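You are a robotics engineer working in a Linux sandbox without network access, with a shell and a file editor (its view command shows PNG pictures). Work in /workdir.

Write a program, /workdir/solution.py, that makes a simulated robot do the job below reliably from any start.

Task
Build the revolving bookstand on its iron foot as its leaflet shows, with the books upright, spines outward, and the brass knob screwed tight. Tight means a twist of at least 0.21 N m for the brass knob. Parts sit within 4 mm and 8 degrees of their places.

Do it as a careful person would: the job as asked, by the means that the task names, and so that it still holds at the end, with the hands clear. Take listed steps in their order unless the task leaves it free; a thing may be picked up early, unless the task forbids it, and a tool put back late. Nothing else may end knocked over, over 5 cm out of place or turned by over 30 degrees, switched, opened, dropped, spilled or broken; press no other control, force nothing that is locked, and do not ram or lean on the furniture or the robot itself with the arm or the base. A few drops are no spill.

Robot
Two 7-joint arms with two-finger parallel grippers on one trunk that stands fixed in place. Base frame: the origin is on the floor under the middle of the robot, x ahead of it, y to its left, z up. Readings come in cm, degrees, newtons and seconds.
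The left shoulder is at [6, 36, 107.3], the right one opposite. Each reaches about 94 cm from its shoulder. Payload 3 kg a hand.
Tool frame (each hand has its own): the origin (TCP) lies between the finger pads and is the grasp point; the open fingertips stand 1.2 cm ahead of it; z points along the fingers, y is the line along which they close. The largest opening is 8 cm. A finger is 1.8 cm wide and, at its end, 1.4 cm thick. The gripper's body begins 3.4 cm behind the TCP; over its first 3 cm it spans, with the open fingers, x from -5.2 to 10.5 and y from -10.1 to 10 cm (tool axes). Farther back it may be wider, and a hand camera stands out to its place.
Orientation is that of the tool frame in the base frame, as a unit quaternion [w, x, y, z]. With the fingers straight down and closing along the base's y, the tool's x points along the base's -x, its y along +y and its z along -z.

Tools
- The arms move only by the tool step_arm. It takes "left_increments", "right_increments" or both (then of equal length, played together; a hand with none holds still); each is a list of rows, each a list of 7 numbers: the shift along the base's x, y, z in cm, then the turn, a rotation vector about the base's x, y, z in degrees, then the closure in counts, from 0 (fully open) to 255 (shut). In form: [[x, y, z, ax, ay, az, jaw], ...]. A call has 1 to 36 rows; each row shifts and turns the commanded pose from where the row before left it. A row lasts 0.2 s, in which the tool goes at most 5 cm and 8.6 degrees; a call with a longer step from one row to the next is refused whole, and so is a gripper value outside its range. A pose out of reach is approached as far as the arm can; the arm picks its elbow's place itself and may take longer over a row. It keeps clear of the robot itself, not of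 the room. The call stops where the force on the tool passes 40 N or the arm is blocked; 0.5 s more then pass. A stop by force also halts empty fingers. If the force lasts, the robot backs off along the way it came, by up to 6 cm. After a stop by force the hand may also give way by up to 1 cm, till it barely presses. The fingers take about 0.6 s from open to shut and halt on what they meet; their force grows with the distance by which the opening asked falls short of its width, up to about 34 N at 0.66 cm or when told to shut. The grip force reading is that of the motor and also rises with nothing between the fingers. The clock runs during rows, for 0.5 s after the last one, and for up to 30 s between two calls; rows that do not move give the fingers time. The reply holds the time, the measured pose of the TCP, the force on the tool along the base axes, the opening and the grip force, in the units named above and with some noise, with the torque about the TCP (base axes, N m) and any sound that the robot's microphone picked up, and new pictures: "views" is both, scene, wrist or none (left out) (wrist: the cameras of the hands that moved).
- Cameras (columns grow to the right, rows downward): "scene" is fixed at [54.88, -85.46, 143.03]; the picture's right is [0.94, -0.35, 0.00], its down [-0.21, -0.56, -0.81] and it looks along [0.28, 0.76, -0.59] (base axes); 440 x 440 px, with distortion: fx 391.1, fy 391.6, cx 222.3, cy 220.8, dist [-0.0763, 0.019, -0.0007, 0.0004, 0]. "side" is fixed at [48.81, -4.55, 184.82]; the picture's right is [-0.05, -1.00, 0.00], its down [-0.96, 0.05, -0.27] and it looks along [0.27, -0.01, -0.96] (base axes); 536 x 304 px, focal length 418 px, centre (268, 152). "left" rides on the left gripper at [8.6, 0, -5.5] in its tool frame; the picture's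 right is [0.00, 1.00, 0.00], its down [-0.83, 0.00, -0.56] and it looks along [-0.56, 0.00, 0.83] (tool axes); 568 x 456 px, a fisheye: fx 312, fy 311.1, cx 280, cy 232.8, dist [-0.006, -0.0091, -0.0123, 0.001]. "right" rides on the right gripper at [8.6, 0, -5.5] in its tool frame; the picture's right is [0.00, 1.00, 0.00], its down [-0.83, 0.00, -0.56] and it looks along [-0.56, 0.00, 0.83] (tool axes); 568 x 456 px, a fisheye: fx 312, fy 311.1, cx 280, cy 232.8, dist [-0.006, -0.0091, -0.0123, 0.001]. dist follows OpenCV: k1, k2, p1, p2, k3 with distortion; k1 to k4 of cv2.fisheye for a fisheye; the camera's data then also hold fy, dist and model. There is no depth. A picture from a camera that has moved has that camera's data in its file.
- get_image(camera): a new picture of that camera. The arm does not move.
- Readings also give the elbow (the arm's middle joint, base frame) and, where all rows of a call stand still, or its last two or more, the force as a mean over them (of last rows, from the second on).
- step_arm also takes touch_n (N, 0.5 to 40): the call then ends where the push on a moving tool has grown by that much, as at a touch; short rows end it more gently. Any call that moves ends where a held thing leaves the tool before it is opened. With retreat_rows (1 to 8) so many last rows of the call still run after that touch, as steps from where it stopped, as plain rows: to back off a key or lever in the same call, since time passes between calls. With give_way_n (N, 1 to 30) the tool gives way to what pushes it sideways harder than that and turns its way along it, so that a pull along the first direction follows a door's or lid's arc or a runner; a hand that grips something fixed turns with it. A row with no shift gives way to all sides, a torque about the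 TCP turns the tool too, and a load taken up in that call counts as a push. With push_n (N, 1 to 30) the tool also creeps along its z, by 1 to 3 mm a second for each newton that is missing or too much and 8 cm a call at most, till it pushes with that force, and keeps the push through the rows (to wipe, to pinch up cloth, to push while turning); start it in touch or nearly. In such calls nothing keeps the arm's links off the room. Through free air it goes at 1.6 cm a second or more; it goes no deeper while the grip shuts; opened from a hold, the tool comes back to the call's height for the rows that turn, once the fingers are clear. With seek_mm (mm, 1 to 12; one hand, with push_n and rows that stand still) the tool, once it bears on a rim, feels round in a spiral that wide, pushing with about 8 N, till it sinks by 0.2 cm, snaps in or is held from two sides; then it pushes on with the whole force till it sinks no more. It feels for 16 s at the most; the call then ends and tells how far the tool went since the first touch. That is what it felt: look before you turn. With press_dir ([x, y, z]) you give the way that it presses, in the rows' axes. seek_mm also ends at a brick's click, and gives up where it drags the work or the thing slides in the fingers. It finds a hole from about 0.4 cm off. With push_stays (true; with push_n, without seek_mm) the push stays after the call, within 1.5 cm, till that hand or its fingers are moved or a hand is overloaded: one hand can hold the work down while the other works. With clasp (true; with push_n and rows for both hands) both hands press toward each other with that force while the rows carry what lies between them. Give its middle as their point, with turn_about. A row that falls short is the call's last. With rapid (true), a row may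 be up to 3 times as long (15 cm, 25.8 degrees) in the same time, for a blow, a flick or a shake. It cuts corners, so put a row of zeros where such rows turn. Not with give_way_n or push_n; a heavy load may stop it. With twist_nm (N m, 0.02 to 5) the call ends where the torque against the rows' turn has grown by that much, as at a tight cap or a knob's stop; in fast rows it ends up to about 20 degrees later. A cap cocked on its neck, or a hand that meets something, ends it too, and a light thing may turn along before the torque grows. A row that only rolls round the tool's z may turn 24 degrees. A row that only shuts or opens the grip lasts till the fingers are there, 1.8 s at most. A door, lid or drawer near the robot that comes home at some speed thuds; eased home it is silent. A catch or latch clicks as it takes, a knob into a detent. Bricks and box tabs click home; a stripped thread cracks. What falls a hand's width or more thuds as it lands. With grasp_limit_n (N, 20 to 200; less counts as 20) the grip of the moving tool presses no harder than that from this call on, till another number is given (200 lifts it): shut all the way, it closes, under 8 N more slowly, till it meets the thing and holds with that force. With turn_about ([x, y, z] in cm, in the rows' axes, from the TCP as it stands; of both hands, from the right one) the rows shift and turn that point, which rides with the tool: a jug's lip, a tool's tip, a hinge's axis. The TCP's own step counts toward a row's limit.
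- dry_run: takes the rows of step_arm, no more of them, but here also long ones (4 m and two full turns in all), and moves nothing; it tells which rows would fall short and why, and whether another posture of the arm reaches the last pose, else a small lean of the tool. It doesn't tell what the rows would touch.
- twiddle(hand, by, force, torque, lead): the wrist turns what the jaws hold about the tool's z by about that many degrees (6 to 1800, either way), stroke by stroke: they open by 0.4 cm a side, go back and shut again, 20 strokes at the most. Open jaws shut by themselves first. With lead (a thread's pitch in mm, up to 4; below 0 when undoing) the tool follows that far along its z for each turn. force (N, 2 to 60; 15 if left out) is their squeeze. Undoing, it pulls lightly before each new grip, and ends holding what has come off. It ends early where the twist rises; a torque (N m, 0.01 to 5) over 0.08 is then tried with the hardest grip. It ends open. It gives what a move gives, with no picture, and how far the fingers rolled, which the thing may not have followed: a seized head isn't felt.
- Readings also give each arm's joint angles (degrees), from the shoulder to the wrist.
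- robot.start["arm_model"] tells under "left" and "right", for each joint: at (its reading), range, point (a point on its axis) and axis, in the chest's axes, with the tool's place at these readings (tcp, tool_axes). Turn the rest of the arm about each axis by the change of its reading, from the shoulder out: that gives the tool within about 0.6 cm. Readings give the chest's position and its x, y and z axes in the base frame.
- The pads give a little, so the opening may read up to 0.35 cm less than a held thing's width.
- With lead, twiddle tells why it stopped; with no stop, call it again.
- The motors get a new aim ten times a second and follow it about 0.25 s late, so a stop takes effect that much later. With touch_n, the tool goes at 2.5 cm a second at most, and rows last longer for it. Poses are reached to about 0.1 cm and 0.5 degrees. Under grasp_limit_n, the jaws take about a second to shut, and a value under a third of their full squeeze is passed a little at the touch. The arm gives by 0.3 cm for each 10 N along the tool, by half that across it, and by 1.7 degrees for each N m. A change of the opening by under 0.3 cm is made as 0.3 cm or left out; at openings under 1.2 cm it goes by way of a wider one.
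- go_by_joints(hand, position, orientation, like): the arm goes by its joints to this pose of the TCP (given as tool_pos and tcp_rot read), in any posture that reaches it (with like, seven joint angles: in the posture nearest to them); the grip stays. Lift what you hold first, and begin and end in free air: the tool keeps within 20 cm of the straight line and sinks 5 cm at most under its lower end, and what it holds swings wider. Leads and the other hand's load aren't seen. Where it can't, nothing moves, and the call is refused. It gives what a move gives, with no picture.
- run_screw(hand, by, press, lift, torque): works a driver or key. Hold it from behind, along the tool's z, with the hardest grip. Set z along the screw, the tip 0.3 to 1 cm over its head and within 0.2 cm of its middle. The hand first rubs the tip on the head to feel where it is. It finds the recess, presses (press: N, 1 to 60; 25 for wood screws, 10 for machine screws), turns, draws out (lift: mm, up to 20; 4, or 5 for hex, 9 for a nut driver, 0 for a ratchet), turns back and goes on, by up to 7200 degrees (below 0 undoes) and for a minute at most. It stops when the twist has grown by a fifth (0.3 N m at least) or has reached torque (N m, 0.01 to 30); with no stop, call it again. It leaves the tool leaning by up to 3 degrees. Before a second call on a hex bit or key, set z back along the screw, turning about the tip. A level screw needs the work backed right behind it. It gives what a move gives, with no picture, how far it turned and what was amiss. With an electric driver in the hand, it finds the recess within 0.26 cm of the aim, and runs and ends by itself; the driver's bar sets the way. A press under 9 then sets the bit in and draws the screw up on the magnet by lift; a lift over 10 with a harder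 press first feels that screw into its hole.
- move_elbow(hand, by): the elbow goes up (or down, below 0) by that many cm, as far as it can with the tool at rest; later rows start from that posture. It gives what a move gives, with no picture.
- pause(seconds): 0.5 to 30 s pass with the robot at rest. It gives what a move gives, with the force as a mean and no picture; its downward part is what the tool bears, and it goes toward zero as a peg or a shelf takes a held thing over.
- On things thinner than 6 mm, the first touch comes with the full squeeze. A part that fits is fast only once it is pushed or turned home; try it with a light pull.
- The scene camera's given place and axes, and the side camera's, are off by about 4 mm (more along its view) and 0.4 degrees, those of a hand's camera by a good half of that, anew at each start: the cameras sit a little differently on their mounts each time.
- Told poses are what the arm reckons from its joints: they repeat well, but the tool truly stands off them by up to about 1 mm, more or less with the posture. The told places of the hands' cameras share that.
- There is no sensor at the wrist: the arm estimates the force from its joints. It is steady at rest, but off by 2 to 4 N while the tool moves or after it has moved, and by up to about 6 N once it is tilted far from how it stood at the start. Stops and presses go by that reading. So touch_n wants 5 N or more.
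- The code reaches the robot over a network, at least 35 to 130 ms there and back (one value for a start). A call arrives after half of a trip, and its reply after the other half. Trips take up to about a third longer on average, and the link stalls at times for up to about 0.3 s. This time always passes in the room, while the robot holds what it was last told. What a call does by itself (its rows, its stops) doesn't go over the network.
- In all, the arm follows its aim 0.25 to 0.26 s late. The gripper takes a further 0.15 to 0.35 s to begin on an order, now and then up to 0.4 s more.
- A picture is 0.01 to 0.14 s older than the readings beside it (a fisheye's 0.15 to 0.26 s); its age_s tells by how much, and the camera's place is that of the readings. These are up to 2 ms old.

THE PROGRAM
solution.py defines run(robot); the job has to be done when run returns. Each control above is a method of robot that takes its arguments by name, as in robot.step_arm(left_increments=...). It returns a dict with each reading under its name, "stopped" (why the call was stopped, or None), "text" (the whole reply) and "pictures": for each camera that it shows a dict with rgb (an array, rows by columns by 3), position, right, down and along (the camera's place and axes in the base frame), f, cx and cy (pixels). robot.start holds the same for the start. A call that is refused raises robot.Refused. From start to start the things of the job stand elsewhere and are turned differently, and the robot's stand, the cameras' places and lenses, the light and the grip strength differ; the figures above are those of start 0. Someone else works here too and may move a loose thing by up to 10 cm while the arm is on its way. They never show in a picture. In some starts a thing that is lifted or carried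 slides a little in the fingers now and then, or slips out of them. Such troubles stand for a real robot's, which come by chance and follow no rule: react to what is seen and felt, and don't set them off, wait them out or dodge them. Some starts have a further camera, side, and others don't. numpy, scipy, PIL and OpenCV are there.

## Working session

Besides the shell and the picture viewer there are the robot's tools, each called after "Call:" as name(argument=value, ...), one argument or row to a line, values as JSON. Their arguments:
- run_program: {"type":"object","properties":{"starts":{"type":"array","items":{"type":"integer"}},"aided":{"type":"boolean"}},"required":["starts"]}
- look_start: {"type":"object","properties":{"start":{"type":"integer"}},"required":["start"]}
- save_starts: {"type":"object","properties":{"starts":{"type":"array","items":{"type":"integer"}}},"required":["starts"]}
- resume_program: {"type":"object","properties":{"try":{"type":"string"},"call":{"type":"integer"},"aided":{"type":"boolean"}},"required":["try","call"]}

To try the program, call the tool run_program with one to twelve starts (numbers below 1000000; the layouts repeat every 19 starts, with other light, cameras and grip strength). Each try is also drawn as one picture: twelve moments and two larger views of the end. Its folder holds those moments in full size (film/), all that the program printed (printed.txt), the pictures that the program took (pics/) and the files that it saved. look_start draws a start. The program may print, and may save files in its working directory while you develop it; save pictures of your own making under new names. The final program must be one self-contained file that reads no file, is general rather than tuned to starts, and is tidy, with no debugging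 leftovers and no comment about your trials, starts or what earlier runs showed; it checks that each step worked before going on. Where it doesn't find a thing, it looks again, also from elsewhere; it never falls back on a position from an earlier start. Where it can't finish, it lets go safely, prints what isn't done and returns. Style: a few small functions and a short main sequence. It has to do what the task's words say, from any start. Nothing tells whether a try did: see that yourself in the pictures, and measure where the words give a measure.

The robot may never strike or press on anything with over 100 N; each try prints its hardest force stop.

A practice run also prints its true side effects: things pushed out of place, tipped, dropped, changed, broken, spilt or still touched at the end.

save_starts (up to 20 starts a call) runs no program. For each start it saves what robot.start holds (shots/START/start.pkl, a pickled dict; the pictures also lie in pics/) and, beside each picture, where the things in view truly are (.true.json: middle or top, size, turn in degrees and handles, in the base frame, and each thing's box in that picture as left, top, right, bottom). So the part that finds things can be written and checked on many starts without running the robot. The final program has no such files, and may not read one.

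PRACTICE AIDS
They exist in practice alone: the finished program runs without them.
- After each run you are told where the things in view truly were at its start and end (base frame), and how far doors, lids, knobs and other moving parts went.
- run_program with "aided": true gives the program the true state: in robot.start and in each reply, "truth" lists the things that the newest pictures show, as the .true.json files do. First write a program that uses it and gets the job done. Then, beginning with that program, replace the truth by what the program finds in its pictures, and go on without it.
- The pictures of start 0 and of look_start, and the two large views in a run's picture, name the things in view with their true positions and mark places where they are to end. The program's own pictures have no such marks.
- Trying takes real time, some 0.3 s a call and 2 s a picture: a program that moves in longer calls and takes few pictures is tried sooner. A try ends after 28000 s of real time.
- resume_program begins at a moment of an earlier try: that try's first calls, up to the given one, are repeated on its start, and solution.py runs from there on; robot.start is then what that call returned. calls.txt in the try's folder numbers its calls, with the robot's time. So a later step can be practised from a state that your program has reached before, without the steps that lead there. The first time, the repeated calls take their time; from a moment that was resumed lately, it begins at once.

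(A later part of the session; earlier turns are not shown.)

Call:
resume_program(
  try="034_start77",
  call=377,
  aided=true,
)

```text
start 77: the program ran to its end; ended at 676 s after 7 calls; force stops 0; side effects: none; picture: runs/047_start77/film.png
truly, at the start (base frame, cm): iron foot middle [80.8, -5.0, 77.4], turned 101.0 degrees; turning shelf middle [82.9, 13.8, 81.6], turned -89.0 degrees; divider panel middle [75.6, 28.4, 79.8], turned -91.0 degrees; divider panel middle [79.9, 28.3, 79.8], turned -91.0 degrees; divider panel middle [84.2, 28.3, 79.8], turned -91.0 degrees; divider panel middle [88.5, 28.2, 79.8], turned -91.0 degrees; corner post middle [74.6, -43.1, 80.1], turned -91.0 degrees; corner post middle [78.9, -43.2, 80.1], turned -91.0 degrees; corner post middle [83.2, -43.2, 80.1], turned -91.0 degrees; corner post middle [87.5, -43.3, 80.1], turned -91.0 degrees; red miniature book middle [59.6, 10.4, 78.7], turned 35.0 degrees; red miniature book middle [66.1, -33.7, 78.7], turned 90.0 degrees; blue miniature book middle [64.9, -21.5, 78.7], turned -91.0 degrees; blue miniature book middle [62.8, 21.6, 78.7], turned -156.0 degrees; yellow miniature book middle [67.1, 4.1, 78.7], turned 124.0 degrees; yellow miniature book middle [64.5, -42.1, 78.7], turned -126.0 degrees
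truly, at the end (base frame, cm): iron foot middle [79.0, -7.0, 77.4], turned 41.0 degrees; turning shelf middle [79.0, -7.1, 83.6], turned 100.0 degrees; divider panel middle [80.6, -11.2, 82.1], turned 100.0 degrees; divider panel middle [74.8, -9.2, 82.1], turned -170.0 degrees; divider panel middle [77.2, -2.9, 82.1], turned 101.0 degrees; divider panel middle [83.1, -5.1, 82.1], turned -170.0 degrees; corner post middle [82.5, -13.1, 82.9], turned -64.0 degrees; corner post middle [84.6, 0.6, 82.1], turned 111.0 degrees; corner post middle [71.8, -1.4, 75.6], turned -35.0 degrees; corner post middle [66.6, 0.0, 75.6], turned -79.0 degrees; red miniature book middle [59.6, 10.4, 78.7], turned 35.0 degrees; red miniature book middle [66.1, -33.7, 78.7], turned 90.0 degrees; blue miniature book middle [64.9, -21.5, 78.7], turned -91.0 degrees; blue miniature book middle [62.8, 21.6, 78.7], turned -156.0 degrees; yellow miniature book middle [67.1, 4.1, 78.7], turned 124.0 degrees; yellow miniature book middle [64.5, -42.1, 78.7], turned -126.0 degrees
```

```bash
cd /workdir; grep -c XX runs/047*/log.txt; (head -6 runs/047*/log.txt; tail -6 runs/047*/log.txt) | cut -c1-160
```

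```text
1
 676 c6 XX 0 1.0 sh[79.  -7.1 83.6] y100 p[82.9 82.1 75.6 75.6] d[82.1 82.1 82.1 82.1] F [-1.9  0.1 -1.4]
 676 c6 END cpu 0 pics 1
 676 c6 XX 0 1.0 sh[79.  -7.1 83.6] y100 p[82.9 82.1 75.6 75.6] d[82.1 82.1 82.1 82.1] F [-1.9  0.1 -1.4]
 676 c6 END cpu 0 pics 1
```

```bash
cd /workdir/dev; mkdir -p old_turn; cp ../src/*.py old_turn/; cat kin.py kall.sh; grep -h "foot \[" ../keep/034_start80/log.txt | head -8 | cut -c1-120
```

```text
"""kinematic harness: python3 dev/kin.py [-v] starts..."""
import sys,traceback
from off import *
import off
G=off.__dict__
VERB='-v' in sys.argv
class Refused(Exception): pass
class KinRobot:
    Refused=Refused
    def __init__(s,n):
        s.start=pickle.load(open(f'/workdir/shots/{n%19 if not os.path.exists(f"/workdir/shots/{n}") else n}/start.pkl','rb'))
        s.pose={}; s.open={'left':8.,'right':8.}; s.t=0; s.calls=0; s.pics=0; s.hits={}; s.carried=0
        for side in('left','right'): s.pose[side]=Arm(s,side).pose
    def reply(s,stopped=None):
        r={'stopped':stopped,'time':s.t,'text':''}
        for side,p in s.pose.items():
            x,y,z,w=Rotation.from_matrix(p[:3,:3]).as_quat()
            r.update({side+'_tcp_rot':[w,x,y,z],side+'_tool_pos':list(p[:3,3]),side+'_opening':s.open[side],side+'_ft_force':[0,0,0],side+'_ft_torque':[0,0,0],side+'_joint angles':[0]*7,side+'_gripper_force':0})
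        return r
    def note(s,key):
        key=(s.doing,)+key; s.hits[key]=s.hits.get(key,0)+1
    def check(s,side):
        arm=next(a for a in s.bench.arms if a.side==side); p=s.pose[side]
        if not arm.reaches(p,0.1) and '-r' in sys.argv and (len(LOG),s.doing)!=getattr(s,'lastr',0): s.lastr=len(LOG),s.doing; print('   ',LOG[-1:],s.doing,side,p[:3,3],'yaw %.0f lean %.0f'%(arm.coordinates(p)[5],180-tilt_of(p)),np.round(arm.posture(p),1))
        if not arm.reaches(p,0.1): s.note((side,'unreachable',*[w for w,b in zip(('span','bend','roll'),(arm.posture(p)[0]>71.8,arm.posture(p)[1]<14,not arm.roll_range[0]+8<arm.posture(p)[2]<arm.roll_range[1]-8)) if b]))
        boxes=hand_boxes(s.open[side])
        for q in s.bench.parts:
            if q is arm.load: continue
            if length(q.middle()-p[:3,3])<q.shape.radius+22:
                pts=carry_points(inverse(p)@q.pose,q.shape.sparse)
                if inside(pts,boxes,-0.12 if s.jaw<255 else -0.2).any() and not('push_home' in s.doing and q.kind=='book'): s.note((side,'hand',q.kind))
                if arm.load and length(q.middle()-p[:3,3])<q.shape.radius+14 and 'insert' not in s.doing and 'screw' not in s.doing and 'turn_stand' not in s.doing:
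                    pts=carry_points(inverse(q.pose)@p@arm.hold,arm.load.shape.sparse)
                    if inside(pts,q.shape.cores,-0.15).any() and 'rack' not in q.kind and q.kind!='mat': s.note((side,'load',arm.load.kind,q.kind))
        o='left' if side=='right' else 'right'
        if length(s.pose[o][:3,3]-p[:3,3])<35 and inside(carry_points(inverse(s.pose[o])@p,hand_cloud(8.)),hand_boxes(s.open[o]),.6).any(): s.note((side,'other hand'))
    def step_arm(s,left_increments=None,right_increments=None,**o):
        side,rows=('left',left_increments) if left_increments else ('right',right_increments)
        s.calls+=1; s.t+=.6; assert 1<=len(rows)<=36
        s.doing='>'.join(f.name for f in traceback.extract_stack() if f.name in('pick','carry','insert','screw_on','turn_stand','push_home','slide_in','release','set_down','park','tour','steady_stand','travel'))
        arm=next(a for a in s.bench.arms if a.side==side)
        for r in rows:
            r=np.array(r); roll=abs(r[3:6]@s.pose[side][:3,2])>length(r[3:6])*.9999
            assert length(r[:3])<=5 and length(r[3:6])<=(24 if roll else 8.6),(r,s.doing)
            s.t+=max(.2,length(r[:3])/2.5) if 'touch_n' in o else .2
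            if arm.load: s.carried+=max(.2,length(r[:3])/2.5) if 'touch_n' in o else .2
            s.jaw=r[6]; want=8*(1-r[6]/255)
            if r[6]==255 and s.open[side]>want:
                fr=sys._getframe()
                while fr and 'plan' not in fr.f_locals: fr=fr.f_back
                if not arm.load and fr: s.open[side]=float(fr.f_locals['plan'].width)
            else: s.open[side]=want
            s.pose[side]=nudged(s.pose[side],r[:6]); s.check(side)
        return s.reply()
    def get_image(s,camera): s.pics+=1; s.t+=.1; return {'pictures':{camera:None}}
    def twiddle(s,**k): s.t+=20; s.open[k['hand']]=3.8; return s.reply('the twist at the wrist rose to the torque asked for')
class DView:
    def __init__(s,*a): pass
    def explain(s,*a): pass
def dfit(parts,*a,**k):
    for p in parts: p.support,p.seen=.7,30
def install(n,edit=None):
    def recognise(self,views):
        if not self.parts:
            for kind,pose,colour,mis in pickle.load(open(f'/workdir/dev/lay/{n}.pkl','rb')):
                p=Part(kind,pose); p.colour,p.misfits,p.support=colour,mis,.7; self.parts.append(p)
            if edit: edit(self)
        self.name_bays(); return True
    Bench.recognise=recognise
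G.update(View=DView,fit=dfit,read_book=lambda *a:None)
LOG=[]
_follow=G['follow']; _init=Bench.__init__; _push=G['push_home']
def init(self,robot): _init(self,robot); robot.bench=self
Bench.__init__=init
def follow(bench,plan):
    h=plan.pose@plan.grasp
    LOG.append('%s%s:%s%s'%(plan.arm.side[0].upper(),plan.part.kind[:3],'spin%d'%plan.spin if plan.spin else 'ok' if plan.goal.place else 'aside','(%d)'%round(180-tilt_of(h)) if tilt_of(h)<178 else ''))
    if VERB: print(LOG[-1],'cost %.1f'%plan.cost,plan.part.pose[:3,3],'->',plan.pose[:3,3],'t=%.0f'%bench.robot.t,flush=True)
    if len(LOG)>60 or (len(LOG)>4 and len(set(LOG[-4:]))==1 and 'aside' in LOG[-1]): raise SystemError('loop')
    return _follow(bench,plan)
G['follow']=follow
def go(n,edit=None):
    LOG.clear(); install(n,edit); R=KinRobot(n); t0=time.time()
    try: G['run'](R)
    except SystemError as e: print('LOOP')
    except Exception: traceback.print_exc()
    print(n,'cpu %.0f sim %.0f carried %.0f calls %d pics %d site'%(time.time()-t0,R.t,R.carried,R.calls,R.pics),R.bench.one('foot').pose[:2,3],' '.join(LOG) if '-l' in sys.argv else 'spins %d aside %s'%(sum('spin' in l for l in LOG),[l[:4] for l in LOG if 'aside' in l]))
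    for k,v in R.hits.items(): print('    HIT',k,v)
    sys.stdout.flush(); return R
if __name__=='__main__':
    for n in [int(a) for a in sys.argv[1:] if a[0]!='-']: go(n)
cd /workdir/dev; export OMP_NUM_THREADS=1
python3 kin.py $1 38 40 41 42 43 44 45 46 47 > /tmp/k_a.txt 2>&1 &
python3 kin.py $1 39 48 49 50 51 52 53 54 55 56 > /tmp/k_b.txt 2>&1; wait
cat /tmp/k_a.txt /tmp/k_b.txt | grep -v HIT | grep -v '^Done' | uniq | cut -c1-400; cat /tmp/k_a.txt /tmp/k_b.txt | grep HIT | sed 's/ [0-9]*$//; s/.left., //; s/.right., //' | sort | uniq -c | sort -rn | head -30
 133 c60    -> confirm foot [78.06 -12.79 74.91 y1.0 t0.0] s0.64/90 T[ 0.06 -0.18  0.05]
 150 c71    -> confirm foot [69.12 -15.05 74.90 y-149.0 t0.0] s0.55/89 T[ 0.02 -0.05  0.04]
 167 c76   -> confirm foot [69.12 -15.03 74.90 y-149.0 t0.0] s0.76/100 T[ 0.02 -0.03  0.04]
 186 c87    -> sight foot [69.12 -15.03 74.90 y-149.0 t0.0] s0.76/100 T[ 0.02 -0.03  0.04] | rel [0.00 0.02 3.86 y165.0 
 187 c89    -> sight foot [69.12 -15.03 74.90 y-149.0 t0.0] s0.76/100 T[ 0.02 -0.03  0.04] | rel [-0.01 -0.00 3.45 y165.
```

```bash
cd /workdir && ls && wc -l src/* && cat src/a_base.py src/b_shapes.py
```

```text
dev
keep
pics
runs
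shots
solution.py
src
start0
v
   92 src/a_base.py
  153 src/b_shapes.py
  276 src/c_vision.py
  108 src/d_arm.py
   61 src/e_books.py
  148 src/f_find.py
  153 src/g_plan.py
  238 src/h_bench.py
  238 src/i_hands.py
  236 src/j_job.py
 1703 total
"""Build the revolving bookstand with two arms and their hand cameras.

Lengths are in cm and angles in degrees, in the base frame; poses are 4 x 4 matrices.
"""
import collections
import contextlib
import functools
import itertools

import cv2
import numpy as np
from scipy import linalg, ndimage, optimize, spatial
from scipy.spatial.transform import Rotation


class Trouble(Exception):
    """A step didn't go as planned."""


class Slip(Trouble):
    def __init__(self, part):
        super().__init__(f"the {part} slipped out of the fingers")
        self.part = part


# ---------------------------------------------------------------- geometry

def shift(x=0.0, y=0.0, z=0.0):
    pose = np.eye(4)
    pose[:3, 3] = x, y, z
    return pose


def turn(x=0.0, y=0.0, z=0.0):
    """The pose of a rotation vector."""
    pose = np.eye(4)
    pose[:3, :3] = Rotation.from_rotvec([x, y, z], degrees=True).as_matrix()
    return pose


def spins(step, stop=360):
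    return np.array([turn(z=angle) for angle in np.arange(0, stop, step)])


def carry_points(pose, points):
    return points @ np.swapaxes(pose[..., :3, :3], -1, -2) + pose[..., None, :3, 3]


def nudged(pose, step):
    """The pose shifted by step[:3] and turned about its own origin by step[3:]."""
    moved = turn(*step[3:]) @ pose
    moved[:3, 3] = pose[:3, 3] + step[:3]
    return moved


def step_between(start, end):
    spin = Rotation.from_matrix(end[:3, :3] @ start[:3, :3].T)
    return np.r_[end[:3, 3] - start[:3, 3], spin.as_rotvec(degrees=True)]


def length(vectors):
    return np.linalg.norm(vectors, axis=-1)


def unit(vectors):
    return vectors / np.maximum(length(vectors), 1e-9)[..., None]


def dot(a, b):
    return np.sum(a * b, axis=-1)


def wrap(angle, period=360):
    return (angle + period / 2) % period - period / 2


def tilt_of(pose):
    return np.degrees(np.arccos(np.clip(pose[..., 2, 2], -1, 1)))


def yaw_of(pose):
    return np.degrees(np.arctan2(pose[..., 1, 0] - pose[..., 0, 1], pose[..., 0, 0] + pose[..., 1, 1]))


UP = np.array([0.0, 0.0, 1.0])
FINGERS_DOWN = np.diag([-1.0, 1.0, -1.0, 1.0])
inverse = np.linalg.inv


def hand_pose(x, y, z, yaw=0.0, pitch=0.0):
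    """Fingers down and the camera looking towards yaw; pitch leans the fingertips that way too."""
    return shift(x, y, z) @ turn(z=yaw) @ turn(y=-pitch) @ FINGERS_DOWN


# ---------------------------------------------------------------- shapes

TABLE, MAT, BASKET, TABLE_BACK = 74.05, 74.9, 84.0, 95.3
ROUND = np.array([(np.cos(a), np.sin(a)) for a in np.radians(np.arange(0, 360, 15))])
SQUARE = np.array([(1, 1), (-1, 1), (-1, -1), (1, -1)], float)


def patch(xs, ys, zs):
    return np.stack(np.meshgrid(xs, ys, zs), -1).reshape(-1, 3).astype(float)


def box_points(middle, half, spacing):
    """Points all over the faces of a box."""
    grid = patch(*(np.linspace(-h, h, int(2 * h / spacing) + 2) for h in half))
    return middle + grid[(np.abs(grid) >= half).any(1)]


def inside(points, boxes, margin=0.0):
    return (np.abs(points[..., None, :] - boxes[:, 0]) < boxes[:, 1] + margin).all(-1).any(-1)


class Shape:
    """A part's edges, points on its surface, and boxes inside it that hide what lies behind.

    A body is an outline, scaled by a profile of (size, height) from bottom to top. A mark is the
    rim (outline, height) of a hole. The part looks the same after each turn by period."""

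    def __init__(self, period, bodies, marks=()):
        self.period, self.edges, self.cloud, self.cores = period, [], [], []
        for outline, profile in bodies:
            self.add_body(outline, np.array([(0, profile[0][1]), *profile, (0, profile[-1][1])], float))
        for outline, height in marks:
            corners = np.c_[outline, np.full(len(outline), height)]
            for start, end in zip(corners, np.roll(corners, -1, 0)):
                self.add_edge(start, end, UP, UP, True)
        self.points, self.tangents, self.one_face, self.other_face, self.sharp, self.weights = (
            np.array(column) for column in zip(*self.edges))
        self.cloud, self.cores = np.vstack(self.cloud), np.array(self.cores)
        self.height, self.radius = self.cloud[:, 2].max(), length(self.cloud - self.cloud.mean(0)).max()
        self.sparse = self.cloud[np.unique(np.round(self.cloud / 0.6), axis=0, return_index=True)[1]]
        self.inner = np.vstack([middle + patch(*(np.linspace(-h, h, int(4 * h) + 4)[1:-1] for h in half))
                                for middle, half in self.cores])
        self.flips = np.array([np.eye(4), turn(z=180), *(shift(z=self.height) @ [turn(x=180), turn(y=180)])])

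    def add_edge(self, start, end, one_face, other_face, sharp=False):
        span = length(end - start)
        count = int(np.ceil(span / 0.6))
        for share in (np.arange(count) + 0.5) / max(count, 1):
            self.edges.append((start + share * (end - start), unit(end - start), one_face, other_face,
                               sharp or one_face @ other_face < 0.6, span / count))

    def add_body(self, outline, profile):
        mesh = np.array([np.c_[size * outline, np.full(len(outline), z)] for size, z in profile])
        ahead = np.roll(mesh, -1, 1)
        faces = unit(np.cross(ahead[1:] - mesh[:-1], mesh[1:] - ahead[:-1]))
        for i, k in np.ndindex(faces.shape[:2]):
            if i:
                self.add_edge(mesh[i, k], ahead[i, k], faces[i - 1, k], faces[i, k])
            if profile[i + 1, 1] > profile[i, 1]:
                self.add_edge(mesh[i, k], mesh[i + 1, k], faces[i, k - 1], faces[i, k])
            quad = np.array([[mesh[i, k], ahead[i, k]], [mesh[i + 1, k], ahead[i + 1, k]]])
            across, along = (int(length(np.diff(quad, axis=axis)).max() / 0.22) + 2 for axis in (1, 0))
            self.cloud.append(np.linspace(*np.linspace(quad[:, 0], quad[:, 1], across, axis=1), along).reshape(-1, 3))
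        inner = outline.max(0) * (1 if len(outline) == 4 else 0.68)
        for (size, low), (next_size, high) in zip(profile, profile[1:]):
            if high > low + 0.3:
                self.cores.append([(0, 0, (low + high) / 2), (*inner * min(size, next_size), (high - low) / 2)])

    def outline(self, pose, eye):
        """Points, tangents and lengths of the edges that face the eye."""
        sight = carry_points(inverse(pose), eye[None]) - self.points
        one, other = dot(self.one_face, sight) > 0, dot(self.other_face, sight) > 0
        shown = np.where(self.sharp, one | other, one != other)
        return carry_points(pose, self.points[shown]), self.tangents[shown] @ pose[:3, :3].T, self.weights[shown]

    def resting(self, rotation, floor=MAT):
        return shift(z=floor - (self.cloud @ rotation[2, :3]).min()) @ rotation


def slab(width, thickness, height, socket=None):
    """A block; a rack has a row of sockets."""
    marks = [] if socket is None else [(socket + [x, 0], height) for x in RACK]
    return Shape(180, [(SQUARE * [width / 2, thickness / 2], [(1, 0), (1, height)])], marks)


QUARTERS, RACK = spins(90), (-6.45, -2.15, 2.15, 6.45)
SOCKETS = [(outline @ quarter[:2, :2].T, 1.38) for quarter in QUARTERS
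           for outline in (SQUARE * [2.85, 0.44] + [4.5, 1.1], ROUND * 0.41 + 6.6)]
SHAPES = {
    "table": Shape(180, [(SQUARE, [(1, -1), (1, 0)])], [(SQUARE * [21, 48.5], 0)]),
    "mat": slab(32.8, 81.9, MAT - TABLE),
    "divider rack": slab(16.9, 7.6, 1.25, SQUARE * [0.48, 2.9]),
    "post rack": slab(16.9, 4, 1.33, ROUND * 0.46),
    "shelf": Shape(90, [(SQUARE, [(7.48, 0), (7.48, 1.38), (1.48, 1.38), (1.48, 10), (0.88, 10), (0.88, 11.75), (0.74, 12)]),
                        (ROUND, [(0.38, 12), (0.38, 13.35)])], SOCKETS),
    "top": Shape(90, [(SQUARE, [(7.48, 0), (7.48, 0.78), (1.98, 0.78), (1.98, 2.16)])], [(SQUARE * 0.95, 2.16)]),
    "foot": Shape(0, [(ROUND, [(6.18, 0), (6.18, 0.5), (4.53, 1.75), (4.53, 2), (0.58, 2), (0.58, 4.85), (0.4, 5.08)])]),
    "stand": Shape(0, [(ROUND, [(9, 2), (9, 12.8)])]),
    "book": slab(5.45, 2.95, 7.6),
    "divider": slab(5.55, 0.78, 9.46),
    "post": Shape(0, [(ROUND, [(0.3, 0), (0.39, 0.1), (0.39, 0.9), (0.64, 0.9), (0.64, 1.8), (0.51, 2.1), (0.62, 4.6),
                               (0.52, 8.15), (0.64, 8.45), (0.64, 9.4)])]),
    "knob": Shape(0, [(ROUND, [(1.49, 0), (1.49, 1.4), (0.65, 1.69), (0.58, 2.16), (0.85, 2.74), (0.71, 3.1), (0.16, 3.56)])]),
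}


def hand_boxes(opening):
    """The hand as boxes (middle, half size) in its tool frame."""
    boxes = [[(0, 0, -7), (2.1, 10.3, 3.6)], [(-3.7, 0, -6.7), (1.6, 2, 2.1)], [(8.95, 0, -6.9), (1.75, 1.3, 1.95)],
             [(0, 0, -15), (4.6, 4.6, 4.5)]]
    for side in (1, -1):
        for out, z, half in ((0.75, 0.2, (0.9, 0.75, 1.02)), (1.4, -1.4, (1, 0.8, 0.6)), (1.75, -2.7, (1.1, 0.95, 0.7))):
            boxes.append([(0, side * (opening / 2 + out), z), half])
    return np.array(boxes)


class Part:
    def __init__(self, kind, pose):
        self.kind, self.shape, self.pose, self.colour = kind, SHAPES[kind], pose, None
        self.support, self.seen, self.misfits = 0.0, 0.0, np.zeros((4, 4))

    def __str__(self):
        return f"{self.colour} {self.kind}" if self.colour else self.kind

    def middle(self):
        return self.pose[:3, 3] + self.pose[:3, 2] * self.shape.height / 2

    def cloud(self):
        return carry_points(self.pose, self.shape.cloud)

    def overlaps(self, other):
        """Whether the two would be inside each other."""
        small, large = sorted((self, other), key=lambda part: len(part.shape.inner))
        points = carry_points(inverse(large.pose) @ small.pose, small.shape.inner)
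        return inside(points, large.shape.cores, 0.4 * (small.kind == large.kind == "post")).mean() > 0.25

    def is_at(self, pose, distance, angle):
        """Whether the part has this pose, or one that looks the same."""
        if length(self.middle() - pose[:3, 3] - pose[:3, 2] * self.shape.height / 2) > distance:
            return False
        turns = inverse(pose) @ self.pose @ symmetries(self.kind)
        return ((tilt_of(turns) < angle) & (np.abs(yaw_of(turns)) < (angle if self.shape.period else 180))).any()


@functools.cache
def symmetries(kind):
    """The changes of a part's pose that make no difference."""
    shape = SHAPES[kind]
    if kind in ("book", "divider"):
        return shape.flips[:1 if kind == "book" else 4]
    return spins(shape.period or 15)
```

```bash
cd /workdir && cat src/c_vision.py src/d_arm.py
```

```text
# ---------------------------------------------------------------- seeing

def hidden(eye, points, pose, boxes, margin=-0.04):
    """Which points the boxes, given in the frame of pose, hide from the eye."""
    back = inverse(pose)
    start = carry_points(back, eye[None])
    rays = (carry_points(back, points) - start + 1e-9)[:, None]
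    low, high = ((boxes[:, 0] + side * (boxes[:, 1] + margin) - start) / rays for side in (-1, 1))
    enter, leave = np.minimum(low, high).max(-1), np.maximum(low, high).min(-1)
    return ((enter < leave) & (enter < 1) & (enter > 0)).any(1)


class View:
    """A picture of a hand's fisheye camera."""

    def __init__(self, picture, arm):
        self.arm, self.hand, self.fingers = arm, arm.pose, hand_boxes(arm.opening)
        self.rgb = np.asarray(picture["rgb"])
        self.focus, self.centre = np.array([picture["f"], picture["fy"]]), np.array([picture["cx"], picture["cy"]])
        self.angles = np.linspace(0, 1.25, 200)
        self.radii = self.angles * np.polyval([*picture["dist"][::-1], 1], self.angles ** 2)
        left, _, right = np.linalg.svd(np.array([picture["right"], picture["down"], picture["along"]]).T)
        self.told = shift(*picture["position"])
        self.told[:3, :3] = left @ right
        self.smooth = cv2.GaussianBlur(self.rgb.astype(np.float32), (0, 0), 0.7)
        self.slopes = [cv2.Scharr(self.smooth, -1, *order, scale=1 / 32) for order in ((1, 0), (0, 1))]
        self.faint = 2 + 0.025 * cv2.GaussianBlur(self.smooth.max(2), (0, 0), 3)
        self.explained = np.zeros(self.faint.shape, np.uint8)

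    @property
    def camera(self):
        return self.told @ self.arm.mount

    @property
    def eye(self):
        return self.camera[:3, 3]

    def project(self, points):
        local = (points - self.eye) @ self.camera[:3, :3]
        radius = np.interp(np.arctan2(length(local[:, :2]), local[:, 2]), self.angles, self.radii)
        return self.centre + self.focus * unit(local[:, :2]) * radius[:, None]

    def rays(self, pixels):
        flat = (pixels - self.centre) / self.focus
        angle = np.interp(length(flat), self.radii, self.angles)
        return np.c_[unit(flat) * np.sin(angle)[:, None], np.cos(angle)] @ self.camera[:3, :3].T

    def shows(self, points, parts=()):
        """Which points are in the picture, near enough, and behind neither the hand nor the parts."""
        pixels, eye = self.project(points), self.eye
        shown = ((pixels > 4) & (pixels < np.array(self.rgb.shape[1::-1]) - 5)).all(1)
        shown &= (length((pixels - self.centre) / self.focus) < 1.02) & (length(points - eye) < 55)
        shown[shown] = ~hidden(eye, points[shown], self.hand, self.fingers, 0.08)
        for part in parts:
            if shown.any() and length(np.cross(unit(points[shown] - eye), part.middle() - eye)).min() < part.shape.radius + 2:
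                shown[shown] = ~hidden(eye, points[shown], part.pose, part.shape.cores)
        return shown

    def explain(self, parts, width=3):
        """Mark the edges of these parts, so that they don't count for any other."""
        self.explained[:] = 0
        for index, _, points, tangents, weights in visible_edges(parts, [self], ()):
            ends = [self.project(carry_points(parts[index].pose, points + side * weights[:, None] * tangents))
                    for side in (-0.6, 0.6)]
            cv2.polylines(self.explained, np.int32(np.round(np.stack(ends, 1))), False, 1, width)

    def unexplained(self, pixels):
        return self.explained[tuple(np.round(pixels).astype(int).T[::-1])] == 0

    def edge_pixels(self):
        """The pixels on edges, but for the hand's, and the picture's slope at each."""
        slope_x, slope_y = (np.int16(16 * slope / self.faint[..., None]) for slope in self.slopes)
        rows, columns = np.nonzero(cv2.Canny(slope_x, slope_y, 6, 12, L2gradient=True))
        pixels, slopes = np.c_[columns, rows], np.stack([slope_x[rows, columns], slope_y[rows, columns]], -1) / 16
        keep = self.shows(self.eye + 25 * self.rays(pixels))
        return pixels[keep], slopes[np.arange(len(rows)), length(slopes).argmax(1)][keep]

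    def white(self):
        """The colour of the pale mat in this light."""
        spots = np.insert(GRID[40:140:5, 80:340:5], 2, MAT, axis=2).reshape(-1, 3)
        colours = self.colours(spots[self.shows(spots)])
        colours = colours[(colours.max(1) < 250) & (colours.max(1) > 60)]
        if len(colours) < 20:
            return np.ones(3)
        colours /= colours.mean(1, keepdims=True)
        return np.median(colours[colours[:, 2] >= np.median(colours[:, 2])], 0)

    def colours(self, points):
        return self.sample(self.smooth, self.project(points)[:, None])[:, 0] if len(points) else np.zeros((0, 3))

    @staticmethod
    def sample(image, pixels):
        return cv2.remap(image, pixels.astype(np.float32), None, cv2.INTER_CUBIC, borderMode=cv2.BORDER_REPLICATE)

    def find_edges(self, points, tangents, reach):
        """Seek each edge within reach pixels: normals, offsets along them, pixel sizes, clearness from 0 to 1."""
        normals = unit(np.cross(points - self.eye, tangents))
        pixels = self.project(points)
        along = unit(self.project(points + 0.01 * tangents) - pixels)
        across = along[:, ::-1] * [1, -1]
        size = 0.01 / dot(self.project(points + 0.01 * normals) - pixels, across)
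        steps = np.arange(-reach - 1, reach + 2)
        line = pixels[:, None] + steps[:, None] * across[:, None]
        slopes = np.stack([sum(self.sample(slope, line + k * along[:, None]) for k in (-1.5, 0, 1.5)) / 3
                           for slope in self.slopes], -1)
        strength, skew = (length(dot(slopes, way[:, None, None])) for way in (across, along))
        clear = np.clip((strength - skew) / self.sample(self.faint, pixels[:, None]), 0, None)[:, 1:-1] ** 2
        before, here, after = strength[:, :-2], strength[:, 1:-1], strength[:, 2:]
        clear = clear / (1 + clear) * (here > before) * (here >= after)
        offsets = steps[1:-1] + (before - after) / np.minimum(2 * (before + after - 2 * here), -1e-6)
        best = np.arange(len(points)), np.argmax(clear / (1 + (offsets / (0.7 * reach)) ** 2), 1)
        return normals, np.where(clear[best] > 0, offsets[best], 0) * size, np.abs(size), clear[best]


# How far a part may have shifted and turned, along and about x, y and z.
RESTING = (1, 1, 0.003, 0.02, 0.02, 10)
LOOSE = (1, 1, 1, 10, 10, 10)
SEATED = (0.3, 0.3, 0.003, 0.02, 0.02, 0.3)
LEANING = (0.01, 0.01, 0.003, 0.2, 0.2, 0.1)
MOUNT_PLAY = (0.1, 0.1, 0.2, 0.15, 0.15, 0.15)


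def stiffness_of(play, pose, frame):
    """What holds a pose where it is, if it has that play along the frame's axes and about its origin."""
    change = np.eye(6)
    if frame is not None:
        change[:3, 3:] = np.radians(np.cross(np.eye(3), frame[:3, 3] - pose[:3, 3]).T)
        change = linalg.block_diag(frame[:3, :3].T, frame[:3, :3].T) @ change
    return change.T / np.square(play) @ change


def balanced(found, total):
    """The share of the edges that was found, as a geometric mean over their directions: a part isn't
    borne out by one long line that happens to run along it."""
    share, prior = np.trace(found) / (np.trace(total) + 2), 0.03 * np.trace(total) + 0.5
    return np.cbrt(np.linalg.det(found + prior * share * np.eye(3)) / np.linalg.det(total + prior * np.eye(3)))


def fit(parts, views, scene=(), play=RESTING, frame=None, reaches=(5, 4, 3, 2, 2), calibrate=False):
    """Move the parts till their edges lie on those in the views, and rate how many of them do.

    With calibrate the cameras' mounts are fitted too."""
    arms = list({view.arm.side: view.arm for view in views}.values()) if calibrate else []
    starts = [part.pose for part in parts] + [np.eye(4)] * len(arms)
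    stiffness = linalg.block_diag(*[stiffness_of(play, part.pose, frame) for part in parts],
                                  *[stiffness_of(MOUNT_PLAY, arm.mount, None) for arm in arms])
    for step, reach in enumerate(reaches):
        if step in (0, len(reaches) - 2):
            seen = visible_edges(parts, views, scene)
        now = [part.pose for part in parts] + [arm.mount for arm in arms]
        matrix, pull = stiffness.copy(), stiffness @ np.concatenate(list(map(step_between, now, starts)))
        found, total = np.zeros((2, len(parts), 3, 3))
        for index, view, points, tangents, weights in seen:
            pose = parts[index].pose
            points = carry_points(pose, points)
            normals, offsets, size, clear = view.find_edges(points, tangents @ pose[:3, :3].T, reach)
            slopes, slots = np.c_[normals, np.radians(np.cross(points - pose[:3, 3], normals))], 6 * index + np.arange(6)
            if calibrate:
                told = view.told[:3, :3]
                slopes = np.c_[slopes, -normals @ told, -np.radians(np.cross(points - view.eye, normals)) @ told]
                slots = np.r_[slots, 6 * (len(parts) + arms.index(view.arm)) + np.arange(6)]
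            trust = weights * clear / (0.5 * size) ** 2 / (1 + (offsets / (0.3 * reach * size)) ** 2)
            matrix[np.ix_(slots, slots)] += slopes.T * trust @ slopes
            pull[slots] += slopes.T * trust @ offsets
            found[index] += tangents.T * weights * clear * np.exp(-(offsets / (size + 0.04)) ** 2) @ tangents
            total[index] += tangents.T * weights @ tangents
        steps = np.linalg.solve(matrix, pull).reshape(-1, 6)
        for index, part in enumerate(parts):
            part.pose = nudged(part.pose, steps[index])
            part.support, part.seen = balanced(found[index], total[index]), np.trace(total[index])
        for arm, change in zip(arms, steps[len(parts):]):
            arm.mount = nudged(arm.mount, change)


def refit(part, guesses, views, scene, play=RESTING, frame=None, bias=0.03):
    """Fit the part from each of the guessed poses; a later guess wins only if it is better by the bias."""
    trials = [Part(part.kind, pose) for pose in guesses]
    for trial in trials:
        fit([trial], views, [other for other in scene if other is not part], play, frame)
    best = max(trials, key=lambda trial: trial.support + bias * (trial is trials[0]))
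    part.pose, part.support, part.seen = best.pose, best.support, best.seen


def visible_edges(parts, views, scene):
    """For each part and view, the edges to be seen, in the part's own frame."""
    seen = []
    for (index, part), view in itertools.product(enumerate(parts), views):
        points, tangents, weights = part.shape.outline(part.pose, view.eye)
        shown = view.shows(points, dict.fromkeys([*parts, *scene]))
        shown[shown] = view.unexplained(view.project(points[shown]))
        if shown.any():
            back = inverse(part.pose)
            seen.append((index, view, carry_points(back, points[shown]), tangents[shown] @ back[:3, :3].T, weights[shown]))
    return seen


CORNER, CELL, CELLS = np.array([50.0, -60.0]), 0.25, (200, 420)
GRID = CORNER + CELL * np.stack(np.indices(CELLS), -1)


def cells_of(points):
    index = np.round((points[..., :2] - CORNER) / CELL).astype(int)
    return tuple(np.clip(index[..., k], 0, CELLS[k] - 1) for k in (0, 1))


class Sweep:
    """Where, on each level over the bench, the views agree on an edge: one map for each level
    direction, and a last one for upright edges."""

    BINS = 12

    def __init__(self, views, known):
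        self.levels = {}
        votes = [self.votes(view, known) for view in views]
        self.eyes, self.rays, self.bins, self.weights = map(np.concatenate, zip(*votes))
        spots = np.insert(GRID[::4, ::4], 2, MAT + 4, axis=2)
        cover = sum(view.shows(spots.reshape(-1, 3)) for view in views).reshape(spots.shape[:2])
        self.cover = cv2.resize(cv2.blur(np.float32(np.maximum(cover, 3)), (7, 7)), CELLS[::-1])

    def votes(self, view, known):
        """The view's edge pixels that no known part explains."""
        view.explain(known)
        pixels, slopes = view.edge_pixels
        rays, beside = view.rays(pixels), view.rays(pixels + unit(slopes[:, ::-1] * [1, -1]))
        keep = (rays[:, 2] < -0.45) & view.unexplained(pixels)
        rays, beside = (-ray[keep] / ray[keep, 2:] for ray in (rays, beside))
        clear = dot(slopes, slopes)[keep]
        weights = length(beside - rays) * clear / (0.7 + clear)
        upright = (length(np.cross(unit(beside - rays), unit(rays * [1, 1, 0]))) < 0.2) & (length(rays[:, :2]) > 0.2)
        rays, bins = np.r_[rays, rays[upright]], np.r_[self.bin(beside - rays), np.full(upright.sum(), self.BINS)]
        return np.tile(view.eye, (len(rays), 1)), rays, bins, np.r_[weights, 1.5 * weights[upright]]

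    def bin(self, directions):
        level = np.round(np.arctan2(directions[:, 1], directions[:, 0]) / np.pi * self.BINS).astype(int) % self.BINS
        return np.where(np.abs(directions[:, 2]) > 0.97, self.BINS, level)

    def level(self, index):
        if index not in self.levels:
            drop = self.eyes[:, 2] - index * CELL
            size = (self.BINS + 1, *CELLS)
            cells = np.ravel_multi_index((self.bins, *cells_of(self.eyes + self.rays * drop[:, None])), size)
            votes = np.bincount(cells, self.weights * drop / CELL, np.prod(size)).reshape(size)
            votes = np.pad(np.float32(votes[:, 1:-1, 1:-1]), ((0, 0), (1, 1), (1, 1))) / self.cover
            votes[:-1] += 0.6 * (np.roll(votes[:-1], 1, 0) + np.roll(votes[:-1], -1, 0))
            votes = np.array([cv2.GaussianBlur(v, (0, 0), 0.7) - cv2.GaussianBlur(v, (0, 0), 3) for v in votes])
            self.levels[index] = np.int8(120 * np.tanh(3 * votes))
        return self.levels[index]

    def score(self, shape, pose):
        """How well the shape's edges meet the votes, with the pose shifted to each cell."""
        tangents = shape.tangents @ pose[:3, :3].T
        facing = np.maximum(shape.one_face @ pose[2, :3], shape.other_face @ pose[2, :3])
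        smooth = np.where(np.abs(tangents[:, 2]) > 0.9, 0.02, 0.3) * (np.abs(facing) < 0.4)
        weights = shape.weights * np.where(shape.sharp, np.clip(0.4 + facing, 0, 1), smooth)
        picks = np.searchsorted(np.cumsum(weights), (np.arange(100) + 0.5) / 100 * weights.sum())
        cells = np.round(carry_points(pose, shape.points[picks]) / CELL).astype(int)
        total = np.zeros(CELLS, np.int16)
        for (x, y, z), direction in zip(cells, self.bin(tangents[picks])):
            total[max(-x, 0):CELLS[0] - x, max(-y, 0):CELLS[1] - y] += (
                self.level(z)[direction, max(x, 0):CELLS[0] + x, max(y, 0):CELLS[1] + y])
        return total

    def proposals(self, parts, poses, count):
        """The best places for a group of parts, lying as in one of the poses."""
        best, which = np.zeros(CELLS, np.int16), np.zeros(CELLS, int)
        for index, pose in enumerate(poses):
            score = sum(self.score(part.shape, pose @ part.pose) // len(parts) for part in parts)
            which[score > best] = index
            best = np.maximum(best, score)
        peaks = np.argwhere((best == ndimage.maximum_filter(best, 7)) & (best > 0) & (GRID[..., 0] < TABLE_BACK))
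        peaks = peaks[np.argsort(-best[tuple(peaks.T)])[:count]]
        return [shift(*GRID[i, j]) @ poses[which[i, j]] for i, j in peaks]


# ---------------------------------------------------------------- arms

class Arm:
    """One arm: where it can go, and moves that keep track of its commanded pose."""

    UPPER, FORE, FORE_BEND, WRIST_OFFSET, WRIST_TO_TCP = 32.66, 39.28, 12.1, 8.8, 21.04

    def __init__(self, robot, side):
        self.robot, self.side = robot, side
        self.sign = 1 if side == "left" else -1
        model = robot.start["arm_model"][side]
        self.shoulder = np.add(robot.start["chest position"], model["point"][0])
        self.roll_range = model["range"][6]
        self.jaw, self.mount, self.heard = 0, np.eye(4), False
        self.load = self.hold = self.source = None
        self.read(robot.start)
        self.aim = self.pose

    def read(self, reply):
        w, x, y, z = reply[self.side + "_tcp_rot"]
        self.pose = shift(*reply[self.side + "_tool_pos"])
        self.pose[:3, :3] = Rotation.from_quat([x, y, z, w]).as_matrix()
        self.opening = reply[self.side + "_opening"]
        self.force = np.array(reply[self.side + "_ft_force"])
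        self.roll = reply[self.side + "_joint angles"][6]
        self.stopped = reply["stopped"] or ("out of reach" if "hand out of reach" in reply["text"] else None)
        self.heard |= "heard: thud" in reply["text"]
        if self.load:
            self.load.pose = self.pose @ self.hold

    def posture(self, poses):
        """With the elbow up: the wrist's distance from the shoulder, its bend and its roll."""
        fingers = poses[..., :3, 2]
        flange = poses[..., :3, 3] - self.WRIST_TO_TCP * fingers - self.shoulder
        forearm = unit(flange * [1, 1, 0]) - 0.6 * UP
        for _ in range(4):
            outward = unit(forearm - dot(forearm, fingers)[..., None] * fingers)
            wrist = flange - self.WRIST_OFFSET * outward
            span = length(wrist)
            cosine = (span ** 2 + self.FORE ** 2 - self.UPPER ** 2) / (2 * span * self.FORE)
            slope = np.arcsin(wrist[..., 2] / span) - np.arccos(np.clip(cosine, -1, 1)) - np.radians(self.FORE_BEND)
            forearm = unit(wrist * [1, 1, 0]) * np.cos(slope)[..., None] + UP * np.sin(slope)[..., None]
        bend = np.degrees(np.arccos(np.clip(dot(forearm, fingers), -1, 1)))
        roll = np.degrees(np.arctan2(-dot(outward, poses[..., :3, 1]), -dot(outward, poses[..., :3, 0])))
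        middle = np.mean(self.roll_range)
        return span, bend, middle + wrap(self.sign * roll - middle)

    def reaches(self, poses, reserve=0.7):
        span, bend, roll = self.posture(poses)
        low, high = self.roll_range
        return (span < self.UPPER + self.FORE - reserve) & (bend > 14) & (roll > low + 8) & (roll < high - 8)

    def coordinates(self, pose):
        """Position, lean and yaw of a hand pose, the yaw unwound as the wrist has to take it."""
        upright = pose @ FINGERS_DOWN
        bearing = pose[:2, 3] - self.shoulder[:2]
        rough = np.degrees(np.arctan2(bearing[1], bearing[0])) + self.sign * self.posture(pose)[2]
        lean = unit(np.cross(UP, upright[:3, 2]))[:2] * tilt_of(upright)
        return np.r_[pose[:3, 3], lean, rough + wrap(yaw_of(upright) - rough)]

    def between(self, start, end, stride=2.5, pace=7.5):
        """Poses from start to end, a row apart."""
        first, last = self.coordinates(start), self.coordinates(end)
        count = int(np.ceil(max(length((last - first)[:3]) / stride, length((last - first)[3:]) / pace, 1)))
        steps = np.linspace(first, last, count + 1)[1:]
        leans = Rotation.from_rotvec(steps[:, 3:] * [1, 1, 0], degrees=True)
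        poses = np.tile(np.eye(4), (count, 1, 1))
        poses[:, :3, :3] = (leans * Rotation.from_rotvec(steps[:, 3:] * UP, degrees=True)).as_matrix()
        poses[:, :3, 3] = steps[:, :3]
        return poses @ FINGERS_DOWN

    def rows(self, legs, stride, pace):
        rows, last = [], self.aim
        for leg in legs:
            poses = np.reshape(leg, (-1, 4, 4))
            for waypoint in [*poses, poses[-1]]:
                for pose in self.between(last, waypoint, stride, pace):
                    rows.append([*map(float, step_between(last, pose)), self.jaw])
                    last = pose
        return rows, last

    def move(self, *legs, stride=3.5, pace=7.5, **options):
        """Go along the legs, each one pose or several, with a short halt after each; stride and pace
        are a row's longest shift and turn. Tells whether the hand got to the end."""
        rows, end = self.rows(legs or [self.aim], stride, pace)
        for first in range(0, len(rows), 36):
            self.read(self.robot.step_arm(**{self.side + "_increments": rows[first:first + 36]}, **options))
            if self.stopped:
                break
        off = length(step_between(self.pose, end).reshape(2, 3))
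        self.aim = self.pose if self.stopped or (off > (0.12, 0.7)).any() else end
        if self.load and self.opening < 0.3:
            lost, self.load = self.load, None
            raise Slip(lost)
        return not self.stopped and (off < (0.7, 3)).all()

    def go(self, *legs, **options):
        if not self.move(*legs, **options):
            raise Trouble(f"the {self.side} hand didn't get through ({self.stopped})")

    def grip(self, opening):
        self.jaw = int(np.clip(round(255 * (1 - opening / 8)), 0, 255))
        self.move()

    def view(self):
        return View(self.robot.get_image(camera=self.side)["pictures"][self.side], self)
```

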